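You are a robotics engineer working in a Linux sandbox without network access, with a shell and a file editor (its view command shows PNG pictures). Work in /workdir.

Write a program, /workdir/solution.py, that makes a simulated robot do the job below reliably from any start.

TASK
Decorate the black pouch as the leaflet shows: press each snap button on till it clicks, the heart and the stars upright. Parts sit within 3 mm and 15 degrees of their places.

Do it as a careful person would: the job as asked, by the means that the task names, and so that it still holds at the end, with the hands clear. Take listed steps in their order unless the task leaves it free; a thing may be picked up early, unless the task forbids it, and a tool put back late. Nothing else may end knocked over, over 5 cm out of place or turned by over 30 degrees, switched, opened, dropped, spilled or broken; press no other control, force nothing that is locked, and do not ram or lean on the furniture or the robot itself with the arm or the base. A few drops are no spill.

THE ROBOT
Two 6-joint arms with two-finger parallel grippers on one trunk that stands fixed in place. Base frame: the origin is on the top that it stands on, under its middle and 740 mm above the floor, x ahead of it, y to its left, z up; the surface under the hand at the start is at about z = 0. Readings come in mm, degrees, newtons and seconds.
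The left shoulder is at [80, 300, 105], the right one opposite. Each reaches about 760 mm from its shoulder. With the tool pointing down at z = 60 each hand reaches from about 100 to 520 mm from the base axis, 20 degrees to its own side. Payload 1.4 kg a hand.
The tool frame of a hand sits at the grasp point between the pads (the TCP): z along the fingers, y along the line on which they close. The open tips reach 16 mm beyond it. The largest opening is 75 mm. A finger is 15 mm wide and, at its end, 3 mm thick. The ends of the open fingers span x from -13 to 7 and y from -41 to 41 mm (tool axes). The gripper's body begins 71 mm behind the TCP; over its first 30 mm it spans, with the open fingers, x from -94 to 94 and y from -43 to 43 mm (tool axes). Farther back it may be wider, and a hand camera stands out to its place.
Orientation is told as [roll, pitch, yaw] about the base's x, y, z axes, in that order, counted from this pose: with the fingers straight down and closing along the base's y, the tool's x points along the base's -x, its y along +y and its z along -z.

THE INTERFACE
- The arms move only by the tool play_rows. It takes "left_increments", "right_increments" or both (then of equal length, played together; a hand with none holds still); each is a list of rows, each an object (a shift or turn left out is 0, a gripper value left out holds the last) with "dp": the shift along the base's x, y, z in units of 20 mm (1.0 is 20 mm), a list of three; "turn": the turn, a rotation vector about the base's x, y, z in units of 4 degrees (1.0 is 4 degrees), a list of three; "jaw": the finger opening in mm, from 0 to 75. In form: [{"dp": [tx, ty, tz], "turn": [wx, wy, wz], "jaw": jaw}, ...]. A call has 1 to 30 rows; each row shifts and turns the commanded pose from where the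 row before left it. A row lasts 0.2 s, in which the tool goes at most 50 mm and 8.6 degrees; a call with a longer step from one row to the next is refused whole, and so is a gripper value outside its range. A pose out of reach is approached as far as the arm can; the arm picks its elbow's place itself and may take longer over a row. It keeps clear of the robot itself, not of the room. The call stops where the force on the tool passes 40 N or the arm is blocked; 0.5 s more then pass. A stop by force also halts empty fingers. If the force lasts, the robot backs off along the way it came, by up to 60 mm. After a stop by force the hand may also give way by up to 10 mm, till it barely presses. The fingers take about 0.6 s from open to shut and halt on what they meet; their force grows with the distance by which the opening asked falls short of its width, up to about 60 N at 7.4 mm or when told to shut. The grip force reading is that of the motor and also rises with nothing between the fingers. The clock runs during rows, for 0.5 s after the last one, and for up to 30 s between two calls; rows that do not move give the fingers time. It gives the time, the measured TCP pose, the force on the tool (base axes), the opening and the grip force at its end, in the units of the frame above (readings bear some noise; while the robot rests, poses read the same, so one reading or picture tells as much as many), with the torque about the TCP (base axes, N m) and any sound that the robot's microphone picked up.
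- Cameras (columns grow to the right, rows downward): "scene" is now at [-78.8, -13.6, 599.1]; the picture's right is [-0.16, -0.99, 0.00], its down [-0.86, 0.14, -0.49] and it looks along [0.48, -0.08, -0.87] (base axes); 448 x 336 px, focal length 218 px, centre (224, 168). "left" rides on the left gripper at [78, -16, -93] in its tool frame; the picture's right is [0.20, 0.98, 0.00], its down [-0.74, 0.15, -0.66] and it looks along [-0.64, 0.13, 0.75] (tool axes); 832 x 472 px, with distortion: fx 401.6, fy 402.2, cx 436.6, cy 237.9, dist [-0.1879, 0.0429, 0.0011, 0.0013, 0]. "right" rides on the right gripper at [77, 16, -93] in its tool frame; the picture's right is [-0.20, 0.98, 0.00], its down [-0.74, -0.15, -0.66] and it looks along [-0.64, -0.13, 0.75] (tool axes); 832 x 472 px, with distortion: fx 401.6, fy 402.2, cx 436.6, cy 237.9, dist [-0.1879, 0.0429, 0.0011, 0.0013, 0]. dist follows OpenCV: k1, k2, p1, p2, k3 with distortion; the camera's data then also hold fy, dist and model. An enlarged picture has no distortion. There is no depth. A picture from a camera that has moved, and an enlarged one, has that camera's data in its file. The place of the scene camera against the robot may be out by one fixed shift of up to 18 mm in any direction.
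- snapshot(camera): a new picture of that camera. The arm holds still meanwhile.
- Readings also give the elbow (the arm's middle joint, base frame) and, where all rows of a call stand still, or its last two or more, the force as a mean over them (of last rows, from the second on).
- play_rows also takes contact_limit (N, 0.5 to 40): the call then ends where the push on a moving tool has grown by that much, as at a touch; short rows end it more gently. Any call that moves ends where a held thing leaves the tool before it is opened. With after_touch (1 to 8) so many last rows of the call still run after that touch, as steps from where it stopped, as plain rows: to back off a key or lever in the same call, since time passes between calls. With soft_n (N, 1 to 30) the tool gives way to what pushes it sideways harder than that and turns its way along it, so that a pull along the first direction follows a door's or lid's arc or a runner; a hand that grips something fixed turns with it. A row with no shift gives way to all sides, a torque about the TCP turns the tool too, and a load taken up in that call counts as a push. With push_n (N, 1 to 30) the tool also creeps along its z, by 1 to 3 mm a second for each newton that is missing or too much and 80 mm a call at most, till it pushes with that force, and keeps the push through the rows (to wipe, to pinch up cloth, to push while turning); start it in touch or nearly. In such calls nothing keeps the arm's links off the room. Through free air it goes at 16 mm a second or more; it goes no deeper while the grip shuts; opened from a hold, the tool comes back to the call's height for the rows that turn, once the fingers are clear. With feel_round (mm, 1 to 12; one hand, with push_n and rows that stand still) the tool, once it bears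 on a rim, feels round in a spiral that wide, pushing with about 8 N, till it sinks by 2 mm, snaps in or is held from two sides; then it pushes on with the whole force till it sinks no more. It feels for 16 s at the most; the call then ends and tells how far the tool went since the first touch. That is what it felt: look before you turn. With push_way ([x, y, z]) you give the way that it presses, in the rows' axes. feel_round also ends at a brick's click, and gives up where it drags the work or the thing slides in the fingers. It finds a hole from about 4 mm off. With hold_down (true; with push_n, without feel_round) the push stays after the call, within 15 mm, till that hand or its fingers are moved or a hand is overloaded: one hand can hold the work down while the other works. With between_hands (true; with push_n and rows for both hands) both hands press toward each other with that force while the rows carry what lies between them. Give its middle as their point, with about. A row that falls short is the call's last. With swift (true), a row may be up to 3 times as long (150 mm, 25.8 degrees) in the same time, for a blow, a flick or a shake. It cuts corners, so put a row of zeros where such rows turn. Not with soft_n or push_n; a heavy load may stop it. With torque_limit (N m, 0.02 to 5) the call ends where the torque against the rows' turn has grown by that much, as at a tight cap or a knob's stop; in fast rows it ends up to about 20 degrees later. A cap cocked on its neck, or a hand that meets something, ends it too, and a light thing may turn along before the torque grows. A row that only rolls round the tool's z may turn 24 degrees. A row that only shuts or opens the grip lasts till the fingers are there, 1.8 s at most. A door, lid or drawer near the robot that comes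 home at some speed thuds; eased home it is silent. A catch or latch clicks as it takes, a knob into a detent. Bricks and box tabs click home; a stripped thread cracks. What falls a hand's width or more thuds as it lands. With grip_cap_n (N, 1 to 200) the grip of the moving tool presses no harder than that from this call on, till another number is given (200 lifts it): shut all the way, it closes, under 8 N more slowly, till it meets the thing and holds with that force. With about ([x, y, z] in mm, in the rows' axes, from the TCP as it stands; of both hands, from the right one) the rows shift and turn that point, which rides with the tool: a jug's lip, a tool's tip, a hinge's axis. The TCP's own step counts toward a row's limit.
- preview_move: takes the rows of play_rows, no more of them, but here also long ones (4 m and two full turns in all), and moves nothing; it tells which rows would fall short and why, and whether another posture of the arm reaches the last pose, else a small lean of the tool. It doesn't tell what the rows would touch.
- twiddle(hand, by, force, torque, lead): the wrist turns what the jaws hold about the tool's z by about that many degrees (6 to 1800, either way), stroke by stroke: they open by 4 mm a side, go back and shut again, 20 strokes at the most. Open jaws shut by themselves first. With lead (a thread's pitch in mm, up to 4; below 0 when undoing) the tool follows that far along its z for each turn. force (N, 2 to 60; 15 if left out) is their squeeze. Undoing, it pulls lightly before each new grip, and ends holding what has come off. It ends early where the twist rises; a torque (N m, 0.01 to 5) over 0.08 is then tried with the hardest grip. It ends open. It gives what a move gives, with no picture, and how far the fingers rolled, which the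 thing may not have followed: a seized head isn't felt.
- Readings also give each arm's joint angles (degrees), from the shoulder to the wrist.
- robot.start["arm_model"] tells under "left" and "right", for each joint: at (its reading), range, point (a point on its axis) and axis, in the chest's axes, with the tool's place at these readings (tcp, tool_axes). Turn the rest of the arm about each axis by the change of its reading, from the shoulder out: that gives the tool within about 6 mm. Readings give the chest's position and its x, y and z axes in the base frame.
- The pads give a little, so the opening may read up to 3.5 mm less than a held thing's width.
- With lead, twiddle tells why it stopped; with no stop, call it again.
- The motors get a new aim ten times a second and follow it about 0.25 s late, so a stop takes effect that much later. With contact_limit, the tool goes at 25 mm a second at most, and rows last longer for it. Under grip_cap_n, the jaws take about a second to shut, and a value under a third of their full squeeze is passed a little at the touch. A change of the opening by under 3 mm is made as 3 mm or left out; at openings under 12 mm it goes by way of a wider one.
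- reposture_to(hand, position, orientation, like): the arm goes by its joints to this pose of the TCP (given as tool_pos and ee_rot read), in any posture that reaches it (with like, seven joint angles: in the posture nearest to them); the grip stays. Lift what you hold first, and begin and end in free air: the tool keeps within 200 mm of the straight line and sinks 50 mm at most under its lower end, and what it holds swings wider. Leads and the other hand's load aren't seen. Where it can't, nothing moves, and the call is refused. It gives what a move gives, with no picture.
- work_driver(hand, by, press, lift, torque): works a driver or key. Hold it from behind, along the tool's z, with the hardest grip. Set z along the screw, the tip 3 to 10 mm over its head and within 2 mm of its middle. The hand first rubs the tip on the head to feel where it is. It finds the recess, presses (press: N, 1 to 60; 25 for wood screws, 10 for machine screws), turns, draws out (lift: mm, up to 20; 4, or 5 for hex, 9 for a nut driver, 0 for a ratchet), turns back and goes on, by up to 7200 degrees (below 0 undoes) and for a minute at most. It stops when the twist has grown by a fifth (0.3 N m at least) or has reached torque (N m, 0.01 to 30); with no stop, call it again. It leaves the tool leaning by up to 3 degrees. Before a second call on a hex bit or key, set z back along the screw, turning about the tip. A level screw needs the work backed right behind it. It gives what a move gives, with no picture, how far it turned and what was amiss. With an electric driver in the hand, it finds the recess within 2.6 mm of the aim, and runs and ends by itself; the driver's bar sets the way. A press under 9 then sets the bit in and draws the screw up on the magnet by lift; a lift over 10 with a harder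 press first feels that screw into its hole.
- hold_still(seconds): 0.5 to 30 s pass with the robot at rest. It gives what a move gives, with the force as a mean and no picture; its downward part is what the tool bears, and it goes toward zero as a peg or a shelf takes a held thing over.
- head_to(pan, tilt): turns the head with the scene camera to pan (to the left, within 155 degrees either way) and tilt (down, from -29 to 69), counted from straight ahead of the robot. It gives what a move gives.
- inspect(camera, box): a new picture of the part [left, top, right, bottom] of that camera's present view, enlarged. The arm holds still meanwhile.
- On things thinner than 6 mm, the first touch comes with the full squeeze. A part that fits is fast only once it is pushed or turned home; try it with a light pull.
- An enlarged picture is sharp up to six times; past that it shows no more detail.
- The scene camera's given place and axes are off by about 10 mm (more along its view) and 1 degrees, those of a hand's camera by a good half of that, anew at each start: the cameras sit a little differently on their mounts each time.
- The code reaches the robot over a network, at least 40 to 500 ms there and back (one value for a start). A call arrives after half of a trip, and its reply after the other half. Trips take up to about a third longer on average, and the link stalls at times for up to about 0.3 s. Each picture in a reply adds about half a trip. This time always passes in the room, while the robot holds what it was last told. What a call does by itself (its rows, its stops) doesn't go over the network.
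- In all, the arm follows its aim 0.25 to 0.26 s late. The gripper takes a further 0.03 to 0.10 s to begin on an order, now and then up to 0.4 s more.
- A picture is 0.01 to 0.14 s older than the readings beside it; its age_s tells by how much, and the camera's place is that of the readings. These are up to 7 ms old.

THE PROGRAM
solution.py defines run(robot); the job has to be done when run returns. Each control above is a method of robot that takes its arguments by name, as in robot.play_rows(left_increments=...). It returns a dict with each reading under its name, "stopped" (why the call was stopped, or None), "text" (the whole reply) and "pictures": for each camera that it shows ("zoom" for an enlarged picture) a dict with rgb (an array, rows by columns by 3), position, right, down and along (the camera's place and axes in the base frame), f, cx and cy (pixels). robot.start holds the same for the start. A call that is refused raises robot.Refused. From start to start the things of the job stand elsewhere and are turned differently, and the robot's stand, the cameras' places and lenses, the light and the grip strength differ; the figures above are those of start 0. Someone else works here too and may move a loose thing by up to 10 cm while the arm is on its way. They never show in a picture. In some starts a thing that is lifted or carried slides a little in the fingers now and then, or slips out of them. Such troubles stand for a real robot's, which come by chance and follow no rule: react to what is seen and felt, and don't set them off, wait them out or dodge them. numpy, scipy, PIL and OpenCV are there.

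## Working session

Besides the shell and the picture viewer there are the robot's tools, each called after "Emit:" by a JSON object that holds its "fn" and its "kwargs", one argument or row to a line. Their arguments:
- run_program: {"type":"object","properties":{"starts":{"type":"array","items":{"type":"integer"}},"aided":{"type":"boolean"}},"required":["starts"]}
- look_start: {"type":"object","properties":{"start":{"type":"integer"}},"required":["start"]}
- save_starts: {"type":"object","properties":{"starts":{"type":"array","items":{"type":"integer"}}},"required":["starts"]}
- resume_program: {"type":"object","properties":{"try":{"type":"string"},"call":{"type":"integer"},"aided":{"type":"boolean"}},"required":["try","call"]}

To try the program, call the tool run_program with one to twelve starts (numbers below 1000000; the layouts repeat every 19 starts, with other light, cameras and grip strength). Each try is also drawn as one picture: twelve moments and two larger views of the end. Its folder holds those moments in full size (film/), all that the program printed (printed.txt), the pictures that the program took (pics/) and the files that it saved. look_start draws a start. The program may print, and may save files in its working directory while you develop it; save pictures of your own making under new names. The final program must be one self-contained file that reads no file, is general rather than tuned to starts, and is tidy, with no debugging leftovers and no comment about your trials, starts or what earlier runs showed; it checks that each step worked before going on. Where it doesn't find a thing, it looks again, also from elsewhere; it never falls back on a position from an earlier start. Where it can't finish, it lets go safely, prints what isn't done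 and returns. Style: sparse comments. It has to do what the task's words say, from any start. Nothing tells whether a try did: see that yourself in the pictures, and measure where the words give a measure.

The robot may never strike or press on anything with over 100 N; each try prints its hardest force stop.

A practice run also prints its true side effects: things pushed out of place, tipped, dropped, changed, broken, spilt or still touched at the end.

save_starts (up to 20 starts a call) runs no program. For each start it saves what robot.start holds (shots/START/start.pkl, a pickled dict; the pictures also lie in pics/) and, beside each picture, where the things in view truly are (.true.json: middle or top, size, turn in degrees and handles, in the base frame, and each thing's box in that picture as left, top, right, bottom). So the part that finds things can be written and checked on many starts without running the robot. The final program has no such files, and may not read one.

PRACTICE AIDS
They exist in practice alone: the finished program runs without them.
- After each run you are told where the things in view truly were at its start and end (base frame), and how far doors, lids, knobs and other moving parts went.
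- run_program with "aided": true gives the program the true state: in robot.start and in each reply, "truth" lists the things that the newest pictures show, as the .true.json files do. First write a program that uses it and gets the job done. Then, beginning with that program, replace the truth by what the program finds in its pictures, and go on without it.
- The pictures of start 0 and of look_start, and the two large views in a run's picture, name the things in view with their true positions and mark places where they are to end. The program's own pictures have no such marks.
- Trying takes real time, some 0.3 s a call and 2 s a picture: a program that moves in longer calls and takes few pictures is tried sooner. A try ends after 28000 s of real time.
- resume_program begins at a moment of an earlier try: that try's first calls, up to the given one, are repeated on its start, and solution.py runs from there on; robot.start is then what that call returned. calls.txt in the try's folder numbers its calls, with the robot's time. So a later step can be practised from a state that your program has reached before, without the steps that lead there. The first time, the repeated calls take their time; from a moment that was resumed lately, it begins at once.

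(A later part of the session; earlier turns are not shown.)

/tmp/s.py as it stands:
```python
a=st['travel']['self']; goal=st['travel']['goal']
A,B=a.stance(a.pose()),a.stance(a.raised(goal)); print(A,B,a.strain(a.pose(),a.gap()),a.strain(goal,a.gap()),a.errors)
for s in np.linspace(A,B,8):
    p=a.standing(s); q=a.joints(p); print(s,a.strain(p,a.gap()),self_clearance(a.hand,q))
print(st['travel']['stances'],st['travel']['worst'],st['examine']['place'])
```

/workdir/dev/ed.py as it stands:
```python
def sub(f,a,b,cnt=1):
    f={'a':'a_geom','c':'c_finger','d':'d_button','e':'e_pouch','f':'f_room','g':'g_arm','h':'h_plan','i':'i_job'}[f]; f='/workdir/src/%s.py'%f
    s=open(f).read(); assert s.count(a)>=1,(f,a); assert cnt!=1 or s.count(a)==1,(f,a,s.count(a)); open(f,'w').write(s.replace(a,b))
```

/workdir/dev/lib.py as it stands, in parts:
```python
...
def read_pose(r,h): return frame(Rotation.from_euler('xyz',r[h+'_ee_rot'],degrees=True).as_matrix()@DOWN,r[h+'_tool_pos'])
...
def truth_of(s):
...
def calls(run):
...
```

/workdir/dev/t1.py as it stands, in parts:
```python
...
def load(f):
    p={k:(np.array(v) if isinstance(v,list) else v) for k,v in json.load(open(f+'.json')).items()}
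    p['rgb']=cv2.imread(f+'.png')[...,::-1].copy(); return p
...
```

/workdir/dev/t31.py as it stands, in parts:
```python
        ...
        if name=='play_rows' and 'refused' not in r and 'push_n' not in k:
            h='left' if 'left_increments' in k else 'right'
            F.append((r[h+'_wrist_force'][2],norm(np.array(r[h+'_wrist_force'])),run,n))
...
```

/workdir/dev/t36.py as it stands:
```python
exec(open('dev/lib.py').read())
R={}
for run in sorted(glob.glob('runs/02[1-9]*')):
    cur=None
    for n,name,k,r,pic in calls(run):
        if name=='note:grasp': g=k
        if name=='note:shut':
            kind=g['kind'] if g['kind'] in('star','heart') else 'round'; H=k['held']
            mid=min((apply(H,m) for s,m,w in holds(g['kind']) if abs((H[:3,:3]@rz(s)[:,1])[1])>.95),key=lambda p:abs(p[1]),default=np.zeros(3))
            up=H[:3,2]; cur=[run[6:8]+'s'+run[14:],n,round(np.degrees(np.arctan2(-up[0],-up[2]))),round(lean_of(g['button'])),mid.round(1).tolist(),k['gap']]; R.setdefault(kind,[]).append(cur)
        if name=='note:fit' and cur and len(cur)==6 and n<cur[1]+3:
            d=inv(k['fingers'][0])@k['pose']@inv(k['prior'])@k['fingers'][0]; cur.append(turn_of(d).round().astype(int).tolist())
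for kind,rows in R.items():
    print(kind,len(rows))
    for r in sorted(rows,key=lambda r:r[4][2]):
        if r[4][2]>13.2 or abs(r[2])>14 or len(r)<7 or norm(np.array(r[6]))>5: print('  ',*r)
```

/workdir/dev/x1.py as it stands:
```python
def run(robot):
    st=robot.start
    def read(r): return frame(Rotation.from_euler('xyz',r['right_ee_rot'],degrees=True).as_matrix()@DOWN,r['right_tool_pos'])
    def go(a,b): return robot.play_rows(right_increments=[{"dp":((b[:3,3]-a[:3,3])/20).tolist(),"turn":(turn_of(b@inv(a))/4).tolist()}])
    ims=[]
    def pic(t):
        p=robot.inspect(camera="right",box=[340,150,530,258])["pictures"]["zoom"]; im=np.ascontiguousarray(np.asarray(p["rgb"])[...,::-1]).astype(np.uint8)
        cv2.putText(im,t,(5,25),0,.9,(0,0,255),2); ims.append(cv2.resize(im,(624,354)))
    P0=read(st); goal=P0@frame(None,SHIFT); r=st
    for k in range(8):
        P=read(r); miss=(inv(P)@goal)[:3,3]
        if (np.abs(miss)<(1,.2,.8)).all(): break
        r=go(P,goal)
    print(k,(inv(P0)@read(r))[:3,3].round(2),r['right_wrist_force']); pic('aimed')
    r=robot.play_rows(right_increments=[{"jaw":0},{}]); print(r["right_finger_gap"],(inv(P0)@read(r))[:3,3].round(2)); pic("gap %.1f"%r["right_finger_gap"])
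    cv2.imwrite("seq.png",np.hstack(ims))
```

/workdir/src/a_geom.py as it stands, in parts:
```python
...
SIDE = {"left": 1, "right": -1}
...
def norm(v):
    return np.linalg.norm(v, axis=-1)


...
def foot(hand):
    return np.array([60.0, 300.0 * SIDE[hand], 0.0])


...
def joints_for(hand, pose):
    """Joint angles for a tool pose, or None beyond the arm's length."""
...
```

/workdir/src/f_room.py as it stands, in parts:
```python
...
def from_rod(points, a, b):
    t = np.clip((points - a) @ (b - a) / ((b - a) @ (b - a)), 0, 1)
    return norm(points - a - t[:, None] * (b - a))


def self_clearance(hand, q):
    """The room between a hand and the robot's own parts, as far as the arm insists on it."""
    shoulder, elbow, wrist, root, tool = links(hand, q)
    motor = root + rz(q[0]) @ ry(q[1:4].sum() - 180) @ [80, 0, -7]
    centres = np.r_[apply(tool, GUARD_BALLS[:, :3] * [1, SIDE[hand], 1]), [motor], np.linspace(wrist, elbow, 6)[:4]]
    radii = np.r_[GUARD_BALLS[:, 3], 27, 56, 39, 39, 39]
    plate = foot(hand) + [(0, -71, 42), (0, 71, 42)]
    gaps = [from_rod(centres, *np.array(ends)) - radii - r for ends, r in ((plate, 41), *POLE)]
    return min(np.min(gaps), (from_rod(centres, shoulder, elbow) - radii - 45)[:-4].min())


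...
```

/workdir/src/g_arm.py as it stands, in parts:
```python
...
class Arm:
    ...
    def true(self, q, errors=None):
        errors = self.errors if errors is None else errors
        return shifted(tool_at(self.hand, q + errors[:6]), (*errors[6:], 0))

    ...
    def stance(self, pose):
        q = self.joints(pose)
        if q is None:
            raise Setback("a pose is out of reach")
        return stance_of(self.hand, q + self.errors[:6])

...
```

```bash
cd /workdir && sed -i "s#sorted(glob.glob('runs/02\[1-9\]\*'))#[r for r in sorted(glob.glob(sys.argv[1] if len(sys.argv)>1 else 'runs/02[1-9]*')) if os.path.exists(r+'/log.pkl')]#" dev/t36.py && sed -i "1a import os" dev/t36.py && sed -i "s/if r\[4\]\[2\]>13.2 or/if kind=='star' or r[4][2]>13.2 or/" dev/t36.py && python dev/t36.py 2>&1 | cut -c1-200 | head -90; sed -n 135,286p src/d_button.py
```

```text
heart 27
   22s7 81 9 10 [-1.1, 1.7, 12.1] 26.4 [6, -2, 1]
   21s2 68 18 12 [2.6, 0.4, 12.3] 26.3 [1, 1, 0]
   22s24 74 18 17 [0.6, 0.1, 13.0] 26.1 [-1, 0, -1]
   22s8 34 9 17 [0.4, -0.2, 13.3] 25.9 [-4, -1, -1]
   22s19 34 1 15 [0.5, -0.0, 13.4] 26.0 [-2, -3, -1]
   22s13 35 10 15 [2.7, -0.8, 13.5] 26.0 [-1, 1, 0]
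   22s18 76 10 17 [1.4, -0.1, 13.5] 26.2 [2, 0, 1]
   21s7 99 10 16 [1.2, 1.0, 13.6] 26.2 [3, 0, 0]
   22s14 48 9 16 [0.5, -0.0, 13.6] 26.3 [1, 1, 0]
   22s16 38 9 19 [-0.5, 0.3, 13.9] 26.3 [2, 0, 0]
   22s7 49 1 17 [1.7, -0.6, 14.6] 26.2 [-1, -1, 0]
   21s4 38 27 16 [2.9, -0.3, 15.1] 26.0 [-2, 0, 0]
   21s2 39 -7 18 [0.3, 0.2, 15.5] 25.9 [3, 0, 0]
   22s24 40 1 18 [0.6, -0.9, 15.9] 26.1 [-4, -1, 1]
   21s10 83 -8 23 [-0.7, -0.9, 16.4] 26.2 [-4, -2, 0]
   21s7 62 2 17 [0.8, -0.5, 16.6] 26.1 [-5, -3, -2]
   21s1 54 18 17 [1.0, 2.9, 16.7] 26.1 [7, 0, 0]
   21s3 45 0 17 [0.4, 0.1, 16.9] 25.9 [0, 0, 0]
   21s7 44 0 17 [-1.0, -1.5, 16.9] 0.0
   21s10 39 18 18 [1.7, 0.3, 18.1] 26.2 [4, 0, 0]
star 46
   22s30 66 9 0 [0.4, 1.3, 9.5] 25.4 [-1, 0, 1]
   22s30 101 0 0 [1.4, 0.2, 10.1] 25.4 [0, 0, -1]
   22s6 172 0 1 [1.5, -0.2, 10.2] 25.5 [1, 0, 0]
   21s3 83 0 1 [-0.3, 1.2, 10.4] 25.6 [1, 0, -1]
   21s10 159 0 1 [0.6, -0.3, 10.5] 26.2 [-8, 0, -1]
   22s15 93 1 2 [0.2, -0.3, 10.5] 25.4 [-1, -1, 0]
   21s7 154 -59 91 [1.5, -0.0, 10.6] 25.5 [1, -1, 1]
   22s7 209 0 0 [0.4, -0.0, 10.8] 25.4 [-1, 0, 0]
   21s4 68 0 0 [1.9, -0.0, 10.9] 25.5 [-1, 0, -1]
   21s1 88 1 1 [2.6, 0.2, 11.1] 25.4 [0, 0, -2]
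   22s19 106 0 2 [2.0, 1.1, 11.1] 25.3 [2, 0, 0]
   22s6 140 1 2 [1.4, 0.1, 11.2] 25.5 [1, -1, 0]
   21s17 74 0 0 [1.2, -0.1, 11.3] 25.4 [0, 0, 0]
   22s7 174 2 11 [0.7, 0.7, 11.3] 25.4 [3, 1, 1]
   22s14 117 1 0 [1.4, 0.2, 11.4] 25.5 [1, 0, 0]
   22s18 115 0 1 [0.8, 0.1, 11.4] 25.5 [0, 0, 1]
   22s24 140 -9 1 [1.1, -0.4, 11.4] 25.7 [0, 0, 1]
   22s16 70 1 1 [0.9, 0.1, 11.6] 25.5 [1, 1, 1]
   22s13 62 0 2 [1.7, 0.2, 11.8] 25.4 [2, 0, 0]
   22s7 149 67 89 [1.7, -1.5, 11.8] 25.4 [-2, 1, 1]
   22s8 93 9 2 [0.8, -0.5, 11.8] 25.4 [-1, 0, 1]
   21s2 133 0 0 [0.4, 0.2, 11.9] 25.5 [-1, 0, 0]
   21s7 520 0 2 [1.1, -0.2, 12.1] 25.4 [0, 0, 0]
   21s2 100 2 0 [0.7, -0.0, 12.2] 25.5 [0, 0, 0]
   22s18 152 -8 0 [2.5, 0.4, 12.2] 25.3 [-2, -1, -2]
   22s24 107 9 1 [1.1, -0.1, 12.2] 25.4 [0, 0, 1]
   21s7 196 1 2 [2.2, 0.2, 12.3] 25.4 [-1, 0, -1]
   21s7 366 0 1 [0.9, 1.4, 12.3] 25.4 [0, 0, 0]
   21s7 442 1 1 [0.8, 0.9, 12.4] 25.4 [0, -1, -1]
   21s10 121 0 3 [1.5, -0.5, 12.5] 26.0 [7, 0, -2]
   21s17 112 0 1 [2.8, -0.9, 12.6] 25.4 [2, 0, 1]
   22s12 157 1 5 [-0.6, 0.2, 12.6] 25.7 [0, 0, -4]
   22s12 85 -9 1 [0.9, -0.1, 12.7] 25.7 [0, 1, -1]
   21s4 109 0 2 [1.4, -0.3, 13.0] 25.5 [0, -1, 0]
   22s14 82 -8 0 [1.6, -0.0, 13.2] 25.5 [-3, -2, -2]
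   22s15 124 -27 1 [2.3, 0.4, 13.3] 0.0
   21s7 284 0 3 [1.9, 0.2, 13.6] 25.4 [0, -1, 0]
   21s1 125 -16 2 [1.6, 0.1, 13.7] 25.7 [-3, -1, 1]
   21s7 615 0 2 [-0.5, 0.1, 13.7] 25.4 [-1, 0, 0]
   22s13 98 0 4 [1.9, 0.4, 13.7] 25.7 [8, 0, -1]
   22s8 129 18 0 [0.9, -0.5, 13.7] 25.4 [-1, 0, 0]
   21s3 120 0 0 [1.2, -0.4, 14.1] 25.6 [0, 0, 0]
   22s19 73 9 0 [2.0, 0.4, 14.1] 25.3 [2, 0, -1]
   22s16 154 27 8 [0.6, 0.5, 14.9] 0.0
   22s16 116 27 0 [1.1, -0.7, 15.0] 15.2
   22s16 223 9 18 [1.7, -0.9, 17.9] 25.5 [-3, 0, 2]
round 108
   21s2 348 -19 2 [-0.0, 0.5, 11.4] 18.5 [3, 0, 1]
   22s8 208 17 1 [-1.6, -0.8, 11.6] 18.7 [-3, 0, 1]
   22s18 295 -18 1 [0.3, -0.2, 11.9] 18.5 [-1, -1, 0]
   21s2 174 0 1 [1.2, 0.6, 12.0] 19.2 [-9, 0, 0]
   22s12 337 -18 1 [-0.3, 0.6, 12.5] 18.3 [1, 0, 0]
   21s2 422 0 1 [-0.2, -1.3, 12.6] 18.5 [-5, 1, 0]
   21s17 223 17 2 [-1.4, 0.5, 12.9] 18.5 [0, 0, 0]
   22s14 359 -18 1 [0.2, -1.0, 13.0] 18.5 [-2, -1, -1]
   21s4 308 -19 1 [1.3, -0.2, 13.1] 18.2 [-1, 0, 0]
   21s1 225 -18 1 [1.1, -0.4, 13.2] 18.5 [-1, 0, 0]
   21s17 182 1 1 [0.9, 0.3, 13.3] 18.2 [0, 0, 0]
   22s30 145 -9 1 [1.2, 0.5, 13.3] 18.3 [0, 1, 0]
   21s10 446 1 1 [0.9, -0.4, 13.4] 18.4 [1, 0, 0]
   21s10 205 -9 1 [2.3, -0.7, 13.5] 18.4 [-2, 0, 0]
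   21s10 324 -9 1 [0.4, -1.2, 13.5] 18.4 [-3, 0, 0]
   21s2 383 0 2 [1.5, -1.8, 13.5] 18.5 [2, 0, 0]
   22s19 167 9 1 [0.9, -0.6, 13.5] 18.4 [-2, 0, 0]
   22s30 289 0 1 [0.4, 0.4, 13.6] 18.3 [-1, 1, 0]
   21s10 247 -18 1 [2.2, 0.6, 14.2] 19.8 [16, 0, 5]
   21s1 416 0 1 [1.8, -0.2, 14.6] 18.5 [-2, 0, 0]
   22s18 414 1 2 [1.3, -0.5, 14.6] 18.5 [-1, 0, 0]
    t = np.linspace(0, 2 * np.pi, 2000)
    curve = np.c_[-width * np.sin(t) ** 3, height * (13 * np.cos(t) - 5 * np.cos(2 * t) - 2 * np.cos(3 * t) - np.cos(4 * t)) / 16]
    length = np.r_[0, np.cumsum(norm(np.diff(curve, axis=0)))]
    at = np.arange(80) * length[-1] / 80
    return np.c_[np.interp(at, length, curve[:, 0]), np.interp(at, length, curve[:, 1]) + lift, np.zeros(80)]


def heart_shape(face=(12.95, 12.75, 2.5), levels=((1, 10.5), (0.91, 13.5))):
    body = heart_ring(13.6, 13.6, 2.1)
    shape = Shape([(rings(body, [(1, STUD), (1, 11.0)]), 0), (rings(heart_ring(*face), levels), 1)], 360, body)
    shape.smooth = np.abs(wrap(np.arange(80), 40)) > 2
    return shape


ROUND, STAR = round_shape(), star_shape()
SHAPES = {**dict.fromkeys(COLOURS, ROUND), "star": STAR, "heart": heart_shape()}


def stud_side(view, pose):
    """A star has the same outline from both sides; gives its pose with the stud where the picture shows it."""
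    def colours(at, points):
        return np.log(view.sample(view.rgb, view.project(apply(at, points))[None])[0] + 12)

    stud = rings(circle(16), [(r, z) for r in (0.8, 1.6, 2.4) for z in (0.5, 1.5, 2.5)]).reshape(-1, 3)
    facing = unit(inv(pose)[:3, 3] - STAR.middle)[2]
    both = pose, pose @ frame(ry(180), (0, 0, 17.15))
    near, far = both if facing < 0 else both[::-1]
    middle, face = (np.median(colours(near, points) @ [1, 0, -1]) for points in (stud, circle(24) * 5.8 + 4 * UP))
    if abs(facing) > 0.3 and face > 0.5:
        return near if middle < 0.45 * face else far
    glint, other = (colours(at, stud).mean(1).std() for at in (near, far))
    return near if glint > (other if abs(facing) < 0.3 else 0.22) else far


def lying_turns(shape, tipped):
    """Ways in which a button may lie on the table."""
    spins = np.arange(0, shape.period or 1, 12)
    if not tipped:
        return [rz(spin) @ rx(-HEART_LEAN * (shape.period == 360)) for spin in spins]
    turns = [lean @ rz(spin) for lean in (np.eye(3), rx(180), *(turn(20 * way) for way in circle(10))) for spin in spins]
    return turns + [rz(a) @ rx(90) @ rz(spin) for a in range(0, 360, 15) for spin in spins[::6 if shape is STAR else 3]]


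class Blob:
    """A patch of one colour in a picture, to be compared with a shape."""
    SIZE = 72

    def __init__(self, view, mask, depth):
        self.view = view
        self.middle = np.array([columns.mean(), rows.mean()])
        self.scale = self.SIZE / 54 * depth / view.f[0] / norm(view.rays(self.middle))
        self.low = self.middle - self.SIZE / 2 / self.scale
        self.pixels = grid((35.5, 35.5), (35.5, 35.5), 1, 0)[..., :2] / self.scale + self.low
        self.mask = view.sample(mask.astype(np.float32), self.pixels) > 0.5
        self.hidden = ~view.shows(self.pixels, 0)

    def draw(self, shape, pose):
        return (shape.draw(self.view, pose, self.low, self.scale, self.SIZE) > 0) & ~self.hidden

    def overlap(self, shape, pose):
        drawn = self.draw(shape, pose)
        return (drawn & self.mask).sum() / max(1, (drawn | (self.mask & ~self.hidden)).sum())

    def centred(self, shape, pose):
        """The pose shifted so that the shape's picture has the blob's middle."""
        rows, columns = np.nonzero(self.draw(shape, pose))
        if len(rows) < 10:
            return pose
        off = np.diff(self.view.rays([np.array([columns.mean(), rows.mean()]) / self.scale + self.low, self.middle]), axis=0)[0]
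        return shifted(pose, off * pose[2, 3])


def fit_button(view, image, shape, pose, spread, fingers=None, reaches=(1.5, 1.0, 0.6, 0.5), search=3.0):
    """Fit a shape to a chroma map. fingers is the tool in the camera's frame and its opening."""
    about = frame(None, shape.middle)

    def outline(at):
        at = at @ inv(about)
        points, normals = shape.outline(view, at)
        free = np.ones(len(points), bool)
        if fingers:
            free = ~behind_fingers(view, *fingers, view.project(apply(at, points)), 0.8 * view.f[0] / at[2, 3])
        return points[free] - shape.middle, normals[free]

    pose = pose @ about
    spread = np.r_[spread[:5], spread[5] if shape.period else 0.01]
    points, normals = outline(pose)
    if len(points) < 12:
        return pose @ inv(about), 0.0
    scale = view.f[0] / pose[2, 3]
    shifts = grid((0, 0), (search, search), 0.4, 0).reshape(-1, 1, 3)
    pixels = view.project(apply(pose, points)) + shifts[..., :2] * scale
    steps = view.sample(image, pixels - 0.6 * scale * normals) - view.sample(image, pixels + 0.6 * scale * normals)
    best = (np.sign(steps) * np.sqrt(np.abs(steps))).mean(1).argmax()
    least = max(4.0, 0.08 * np.percentile(steps[best], 80))
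    pose, share = fit_outline(view, image, shifted(pose, shifts[best, 0]), outline, reaches, spread, least)
    return pose @ inv(about), share


def measure_button(view, image, mask, shape, camera, floor=0.0, tipped=False):
    """The pose (in the camera's frame) of the button that a mask shows, and how well it fits, up to 1."""
    place = on_plane(camera, view.rays([columns.mean(), rows.mean()]), floor + 10)
    blob = Blob(view, mask, apply(inv(camera), place)[2])
    guesses = []
    for rot in lying_turns(shape, tipped):
        pose = blob.centred(shape, inv(camera) @ frame(rot, place - rot @ shape.middle))
        guesses.append((blob.overlap(shape, pose), pose))
    fits = []
    for _, pose in sorted(guesses, key=lambda guess: -guess[0])[:5]:
        pose, share = fit_button(view, image, shape, pose, [8, 8, 8, 2, 2, 6], reaches=(3, 2, 1.5, 1, 0.6, 0.5), search=1.6)
        fits.append((0.5 * share + 0.5 * blob.overlap(shape, pose), pose))
    quality, pose = max(fits, key=lambda fit: fit[0])
    return pose, quality


def patches(image, close):
    """The labels of a colour map's patches, gaps of close pixels bridged, and the largest ones' labels."""
    solid = image.astype(np.uint8)
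    size = 2 * int(close / 2) + 1
    joined = cv2.dilate(solid, cv2.getStructuringElement(cv2.MORPH_ELLIPSE, (size, size)))
    count, labels = cv2.connectedComponents(joined)
    labels *= solid
    areas = np.bincount(labels.ravel(), minlength=count)
    return labels, [k for k in 1 + np.argsort(-areas[1:])[:60] if areas[k] > 5]


def colour_spots(view, camera, image, height):
    """Place, area and breadth (mm, across the line of sight) of each patch, were it at that height."""
    labels, largest = patches(image, 1.5 * view.f[0] / camera[2, 3] + 1)
    boxes = ndimage.find_objects(labels)
    for k in largest:
        rows, columns = boxes[k - 1]
        pixels = np.argwhere(labels[rows, columns] == k)[:, ::-1] + [columns.start, rows.start]
        rays = view.rays(pixels.mean(0) + [(0, 0), (1, 0), (0, 1)])
        place = on_plane(camera, rays[0], height)
        if norm(place - camera[:3, 3]) < 1300:
            axes = (unit(rays[1:]) - unit(rays[0])) * norm(place - camera[:3, 3])
            yield place, len(pixels) * norm(np.cross(*axes)), 2 * norm((pixels - pixels.mean(0)) @ axes).max()


def spot_buttons(view, camera, balance):
    """What may be buttons, as kind, place, likeness in size and the share of mat around it."""
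    hues = hue_map(view, balance)
    mat = mat_map(tints(view, balance)).astype(np.float32)
    for kind in COLOURS:
        for strict in (False, True)[:1 + (kind == "star")]:
            for place, size, breadth in colour_spots(view, camera, colour_map(hues, kind, strict), 10):
                if 40 < size < 750 and breadth < 46:
                    around = view.project(apply(inv(camera), place * [1, 1, 0] + circle(24) * 30))
                    yield kind, place, np.exp(-0.5 * (np.log(size / 300) / 0.7) ** 2), view.sample(mat, around[None]).mean()
```

```bash
cd /workdir && cat dev/replay.py dev/lib.py dev/build.py dev/ed.py; ls dev; python - <<'E'
import json,glob,numpy as np
rows=[]
for s in range(19):
    T={}
    for f in glob.glob(f'shots/{s}/pics/*.true.json'):
        d=json.load(open(f))
        for t in (d if isinstance(d,list) else d.get('things',d)):
            T[t['name']]=t
    for n,t in T.items():
        p=np.array(t.get('middle',t.get('top',[0,0,0])))
        if 'button' in n and 'spare' not in n or 'star' in n or 'heart' in n:
            rows.append((min(np.hypot(p[0]-60,abs(p[1])-300),999),np.hypot(*p[:2]),s,n,p.round()))
rows.sort(key=lambda r:r[0]); print(len(rows))
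for r in rows[:14]: print(round(r[0]),r[2:])
rows.sort(key=lambda r:r[1])
for r in rows[:10]: print('pole',round(r[1]),r[2:])
E
```

```text
"replay a run offline with its own solution.py; on the n-th call or a Setback matching text, drop into a snippet"
import sys,pickle
run,snippet=sys.argv[1],sys.argv[2]
src=open(run+'/solution.py').read()
G={'__name__':'x'}; exec(compile(src,run+'/solution.py','exec'),G)
L=[e for e in pickle.load(open(run+'/log.pkl','rb')) if not e[0].startswith('note')]
class Done(BaseException): pass
class Fake:
    Refused=type('Refused',(Exception,),{}); start=L[0][2]; n=0
    def __getattr__(s,name):
        def f(**k):
            Fake.n+=1
            if Fake.n>=len(L) or Fake.n==G.get('STOP_AT'): hook(); raise Done()
            assert L[Fake.n][0]==name,(Fake.n,name,L[Fake.n][0])
            if 'refused' in L[Fake.n][2]: raise Fake.Refused(L[Fake.n][2]['refused'])
            return dict(L[Fake.n][2])
        return f
def hook():
    f=sys._getframe(1); st={}
    while f:
        st.setdefault(f.f_code.co_name,f.f_locals); f=f.f_back
    print(Fake.n,list(st)); G['st']=st; exec(open(snippet).read() if snippet.endswith('.py') else snippet,G)
G['dump']=lambda:None
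when=sys.argv[3]
if when.isdigit(): G['STOP_AT']=int(when)
else:
    def init(s,*a):
        Exception.__init__(s,*a)
        if when in str(a[0]) and Fake.n>=int(sys.argv[4] if len(sys.argv)>4 else 0): hook(); raise Done()
    G['Setback'].__init__=init
try: G['run'](Fake())
except Done: pass
import pickle,glob,sys,time,json
for f in sorted(glob.glob('src/[a-w]_*.py')): exec(open(f).read())
np.set_printoptions(precision=2, suppress=True, linewidth=200)
def read_pose(r,h): return frame(Rotation.from_euler('xyz',r[h+'_ee_rot'],degrees=True).as_matrix()@DOWN,r[h+'_tool_pos'])
def notes(run,tag):
    L=pickle.load(open(run+'/log.pkl','rb')); pics=[]
    for n,k,r in L:
        if r.get('pictures') and n!='start': pics.append(list(r['pictures'].values())[0])
        if n=='note:'+tag: yield k,pics[-3:]
def overlay(v,pts,size=320,centre=None,half=None,text=''):
    px=v.project(pts); c=(px.max(0)+px.min(0))/2 if centre is None else centre; half=half or np.ptp(px,axis=0).max()*.65
    s=size/2/half; M=np.array([[s,0,size/2-s*c[0]],[0,s,size/2-s*c[1]]])
    im=cv2.warpAffine(v.rgb[...,::-1].astype(np.uint8),M,(size,size),flags=cv2.INTER_LINEAR)
    for a in px*s+M[:,2]: cv2.circle(im,tuple((a*16).round().astype(int).tolist()),14,(0,255,0) if 'star' in text or 'red' in text or 'heart' in text else (0,0,255),-1,cv2.LINE_AA,4)
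    cv2.putText(im,text,(2,12),0,.42,(255,255,255),3); cv2.putText(im,text,(2,12),0,.42,(0,0,0),1); return im
def sheet(ims,cols,out='pics/a.png'):
    ims=list(ims)+[np.zeros_like(ims[0])]*(-len(ims)%cols)
    cv2.imwrite(out,np.vstack([np.hstack(ims[i:i+cols]) for i in range(0,len(ims),cols)]))
def truth_of(s):
    "all things known for a layout, from the saved starts and survey runs"
    out=[]
    def add(ts):
        for t in ts:
            if not any(o['name']==t['name'] and norm(np.array(o['centre'])-t['centre'])<8 for o in out): out.append(t)
    for f in glob.glob(f'shots/{s%19}/pics/*.true.json'): add(json.load(open(f))['things'])
    for f in glob.glob(f'runs/01[789]_start{s%19}/log.pkl'):
        for n,k,r in pickle.load(open(f,'rb')): add(r.get('truth') or [])
    return out
def calls(run):
    "yield (n, name, args, reply, last picture)"
    L=pickle.load(open(run+'/log.pkl','rb')); n=0; pic=None
    for name,k,r in L[1:]:
        if not name.startswith('note'):
            n+=1
            if r.get('pictures'): pic=list(r['pictures'].values())[0]
        yield n,name,k,r,pic
"python dev/build.py [experiment]  ->  solution.py; without an experiment the notes are stripped"
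import glob,sys,re,ast,builtins,symtable
s=''.join(open(f).read() for f in sorted(glob.glob('src/[a-w]_*.py')))
if len(sys.argv)>1: s+=open('dev/dbg.py').read()+open('dev/%s.py'%sys.argv[1]).read()
else: s=''.join(l for l in s.splitlines(True) if not l.lstrip().startswith('note('))
open('solution.py','w').write(s)
G={}; exec(compile(s,'solution.py','exec'),G)
def walk(t):
    for y in t.get_symbols():
        if y.is_global() and y.is_referenced() and y.get_name() not in G and not hasattr(builtins,y.get_name()): print('undefined',y.get_name(),'in',t.get_name())
    for c in t.get_children(): walk(c)
walk(symtable.symtable(s,'s','exec'))
T=ast.parse(s); defined={n.name for n in ast.walk(T) if isinstance(n,ast.FunctionDef)}|{n.attr for n in ast.walk(T) if isinstance(n,ast.Attribute) and isinstance(n.ctx,ast.Store)}
for n in ast.walk(T):
    if isinstance(n,ast.Attribute) and isinstance(n.value,ast.Name) and n.value.id in('self','arm','other','view','room') and n.attr not in defined|{'SIZE','likeness','place'}: print('attr?',n.attr,n.lineno)
if len(sys.argv)==1:
    for name in sorted(defined|{k for k in G if k.isupper()}):
        if len(re.findall(r'\b%s\b'%name,s))<2 and name not in('run',): print('unused',name)
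print(len(s.splitlines()),'lines')
def sub(f,a,b,cnt=1):
    f={'a':'a_geom','c':'c_finger','d':'d_button','e':'e_pouch','f':'f_room','g':'g_arm','h':'h_plan','i':'i_job'}[f]; f='/workdir/src/%s.py'%f
    s=open(f).read(); assert s.count(a)>=1,(f,a); assert cnt!=1 or s.count(a)==1,(f,a,s.count(a)); open(f,'w').write(s.replace(a,b))
base.py
build.py
cl.py
dbg.py
e1.py
e10.py
e11.py
e12.py
e2.py
e3.py
e4.py
e5.py
e6.py
e7.py
e8.py
e9.py
ed.py
fingers.pkl
fits.pkl
lib.py
mont.py
probes.pkl
pv.py
rep.py
replay.py
self.pkl
show.py
src_old_ctx3
src_old_ctx4a
stars.pkl
sum.py
t1.py
t10.py
t11.py
t12.py
t13.py
t14.py
t15.py
t16.py
t17.py
t18.py
t19.py
t2.py
t20.py
t21.py
t22.py
t23.py
t24.py
t25.py
t26.py
t27.py
t28.py
t29.py
t3.py
t30.py
t31.py
t32.py
t33.py
t34.py
t35.py
t36.py
t37.py
t4.py
t5.py
t6.py
t7.py
t8.py
t9.py
tim.py
views.pkl
x1.py
72
306 (0, 'round snap button', array([0, 0, 0]))
306 (0, 'star snap button', array([0, 0, 0]))
306 (0, 'heart snap button', array([0, 0, 0]))
306 (0, 'button board', array([0, 0, 0]))
306 (1, 'round snap button', array([0, 0, 0]))
306 (1, 'star snap button', array([0, 0, 0]))
306 (1, 'heart snap button', array([0, 0, 0]))
306 (1, 'button board', array([0, 0, 0]))
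306 (2, 'round snap button', array([0, 0, 0]))
306 (2, 'star snap button', array([0, 0, 0]))
306 (2, 'heart snap button', array([0, 0, 0]))
306 (2, 'button board', array([0, 0, 0]))
306 (3, 'round snap button', array([0, 0, 0]))
306 (3, 'star snap button', array([0, 0, 0]))
pole 0 (0, 'round snap button', array([0, 0, 0]))
pole 0 (0, 'star snap button', array([0, 0, 0]))
pole 0 (0, 'heart snap button', array([0, 0, 0]))
pole 0 (0, 'button board', array([0, 0, 0]))
pole 0 (1, 'round snap button', array([0, 0, 0]))
pole 0 (1, 'star snap button', array([0, 0, 0]))
pole 0 (1, 'heart snap button', array([0, 0, 0]))
pole 0 (1, 'button board', array([0, 0, 0]))
pole 0 (2, 'round snap button', array([0, 0, 0]))
pole 0 (2, 'star snap button', array([0, 0, 0]))
```

```bash
cd /workdir && cat > dev/t38.py <<'E'
exec(open('dev/lib.py').read())
rows=[];cnt={}
for s in range(19):
    T=truth_of(s)
    for run in glob.glob('runs/02[12]_start*'):
        if int(run.split('start')[1])%19==s:
            for n,name,k,r,pic in calls(run):
                if n>45: break
                for t in r.get('truth') or []:
                    if not any(o['name']==t['name'] and norm(np.array(o['centre'])-t['centre'])<8 for o in T): T.append(t)
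    for t in T:
        p=np.array(t['centre'])
        if 'snap button' in t['name'] and p[2]<18:
            rows.append((np.hypot(p[0]-60,abs(p[1])-300),np.hypot(*p[:2]),s,t['name'][:5],p.round())); cnt[s]=cnt.get(s,0)+1
rows.sort(key=lambda r:r[0]); print(len(rows),cnt)
for r in rows[:14]: print(round(r[0]),*r[2:])
for r in rows[-6:]: print(round(r[0]),*r[2:])
rows.sort(key=lambda r:r[1])
for r in rows[:8]: print('pole',round(r[1]),*r[2:])
print(T[0])
E
python dev/t38.py
```

```text
245 {0: 20, 1: 12, 2: 11, 3: 12, 4: 10, 5: 12, 6: 12, 7: 13, 8: 14, 9: 16, 10: 12, 11: 15, 12: 12, 13: 13, 14: 12, 15: 12, 16: 12, 17: 13, 18: 12}
85 6 round [139. 332.   8.]
92 15 star  [130. 240.   6.]
96 12 round [152. 271.   8.]
97 2 round [119. 223.   8.]
107 13 round [ 160. -262.    8.]
108 1 round [167. 286.   8.]
116 14 star  [ 165. -251.    6.]
122 11 round [122. 405.   8.]
123 15 heart [ 164. -235.    7.]
127 6 round [149. 209.   8.]
128 15 round [138. 402.   8.]
131 1 round [ 178. -242.    8.]
133 16 star  [ 162. -214.    6.]
136 16 round [149. 197.   8.]
463 0 star  [433. -25.   8.]
466 4 heart [417.   0.   7.]
470 9 round [434.  15.  17.]
471 9 round [435.  15.   8.]
491 14 round [450.   2.   8.]
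505 17 round [ 559. -224.    8.]
pole 84 14 round [ 79. -28.   8.]
pole 87 18 star  [59. 64.  6.]
pole 90 12 star  [ 45. -78.   6.]
pole 100 11 round [ 62. -79.   8.]
pole 101 12 round [100. -14.   8.]
pole 119 17 round [ 86. -82.   8.]
pole 123 6 round [122. -18.   8.]
pole 128 15 round [  78. -102.    8.]
{'name': 'leather pouch', 'centre': [262.0, -156.0, 7.0], 'size': [210.0, 130.0, 14.0], 'yaw': -77.0, 'tilt': 0, 'foot_top_z': [0.0, 14.0], 'box': [171, 132, 243, 192]}
```

```bash
cd /workdir && cat > /tmp/p.py <<'E'
exec(open('dev/ed.py').read())
sub('f','''    plate = foot(hand) + [(0, -71, 42), (0, 71, 42)]
    gaps = [from_rod(centres, *np.array(ends)) - radii - r for ends, r in ((plate, 41), *POLE)]''','''    plates = [(foot(side) + [(0, -71, 42), (0, 71, 42)], 41) for side in SIDE]
    gaps = [from_rod(centres, *np.array(ends)) - radii - r for ends, r in plates + POLE]''')
E
python /tmp/p.py; cat > dev/t39.py <<'E'
exec(open('dev/lib.py').read())
for run in sorted(glob.glob('runs/02[12]_start*')):
    for n,name,k,r,pic in calls(run):
        if name=='play_rows' and 'out of reach' in r.get('text',''):
            h='left' if 'left_increments' in k else 'right'; q=joints_for(h,read_pose(r,h))
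            i=r['text'].find('out of reach')
            print(run,n,h,None if q is None else (q.round(),round(self_clearance(h,q),1)),r[h+'_tool_pos'],r[h+'_finger_gap'],r['text'][i:i+90].replace('\n',' '))
E
python dev/t39.py
```

```text
runs/021_start17 368 right (array([ 98.,  35.,  76.,  61., -14.,  97.]), np.float64(-9.7)) [82.7, 166.3, 68.6] 33.0 out of reach, approached as far as the arm can: row 14 (row 14: the arm would meet the rob
runs/021_start17 380 right (array([ 77.,  40.,  69.,  66.,  12., -96.]), np.float64(1.1)) [91.6, 171.1, 59.1] 32.3 out of reach, approached as far as the arm can: row 5 (row 5: the arm would meet the robot
runs/021_start17 415 right (array([84., 27., 92., 29., 13., 19.]), np.float64(15.8)) [87.7, 173.9, 51.0] 18.5 out of reach, approached as far as the arm can: row 2 (row 2: the arm would meet the robot
runs/022_start8 412 right (array([ 77.,  41.,  65.,  71.,  12., -93.]), np.float64(7.7)) [91.6, 167.4, 72.8] 75.0 out of reach, approached as far as the arm can: row 23 (row 23: the arm would meet the rob
runs/022_start8 420 right (array([ 76.,  41.,  65.,  71.,  12., -93.]), np.float64(11.8)) [97.8, 166.0, 70.7] 75.0 out of reach, approached as far as the arm can: row 23 (row 23: the arm would meet the rob
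runs/022_start8 428 right (array([ 76.,  41.,  64.,  71.,  12., -93.]), np.float64(11.7)) [98.9, 166.2, 69.1] 75.0 out of reach, approached as far as the arm can: row 23 (row 23: the arm would meet the rob
runs/022_start8 436 right (array([ 77.,  41.,  63.,  72.,  12., -93.]), np.float64(7.3)) [90.8, 167.9, 73.9] 75.0 out of reach, approached as far as the arm can: row 23 (row 23: the arm would meet the rob
runs/022_start8 444 right (array([ 76.,  42.,  63.,  72.,  12., -93.]), np.float64(10.4)) [96.8, 170.0, 72.2] 75.0 out of reach, approached as far as the arm can: row 23 (row 23: the arm would meet the rob
runs/022_start8 452 right (array([ 76.,  41.,  64.,  71.,  12., -93.]), np.float64(9.5)) [94.4, 167.2, 72.2] 75.0 out of reach, approached as far as the arm can: row 23 (row 23: the arm would meet the rob
runs/022_start8 460 right (array([ 76.,  41.,  64.,  71.,  12., -93.]), np.float64(11.9)) [98.3, 167.1, 71.0] 75.0 out of reach, approached as far as the arm can: row 23 (row 23: the arm would meet the rob
runs/022_start8 468 right (array([ 77.,  41.,  63.,  72.,  12., -93.]), np.float64(6.7)) [90.9, 168.5, 73.1] 75.0 out of reach, approached as far as the arm can: row 24 (row 24: the arm would meet the rob
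runs/022_start8 476 right (array([ 76.,  41.,  63.,  72.,  12., -93.]), np.float64(11.7)) [97.1, 167.9, 73.1] 75.0 out of reach, approached as far as the arm can: row 23 (row 23: the arm would meet the rob
runs/022_start8 484 right (array([ 76.,  41.,  64.,  71.,  12., -93.]), np.float64(11.5)) [98.2, 168.6, 71.2] 75.0 out of reach, approached as far as the arm can: row 23 (row 23: the arm would meet the rob
runs/022_start8 492 right (array([ 76.,  42.,  62.,  72.,  12., -93.]), np.float64(9.1)) [95.3, 170.8, 72.8] 75.0 out of reach, approached as far as the arm can: row 23 (row 23: the arm would meet the rob
runs/022_start8 500 right (array([ 77.,  41.,  63.,  72.,  12., -93.]), np.float64(7.4)) [91.7, 169.1, 73.6] 75.0 out of reach, approached as far as the arm can: row 23 (row 23: the arm would meet the rob
```

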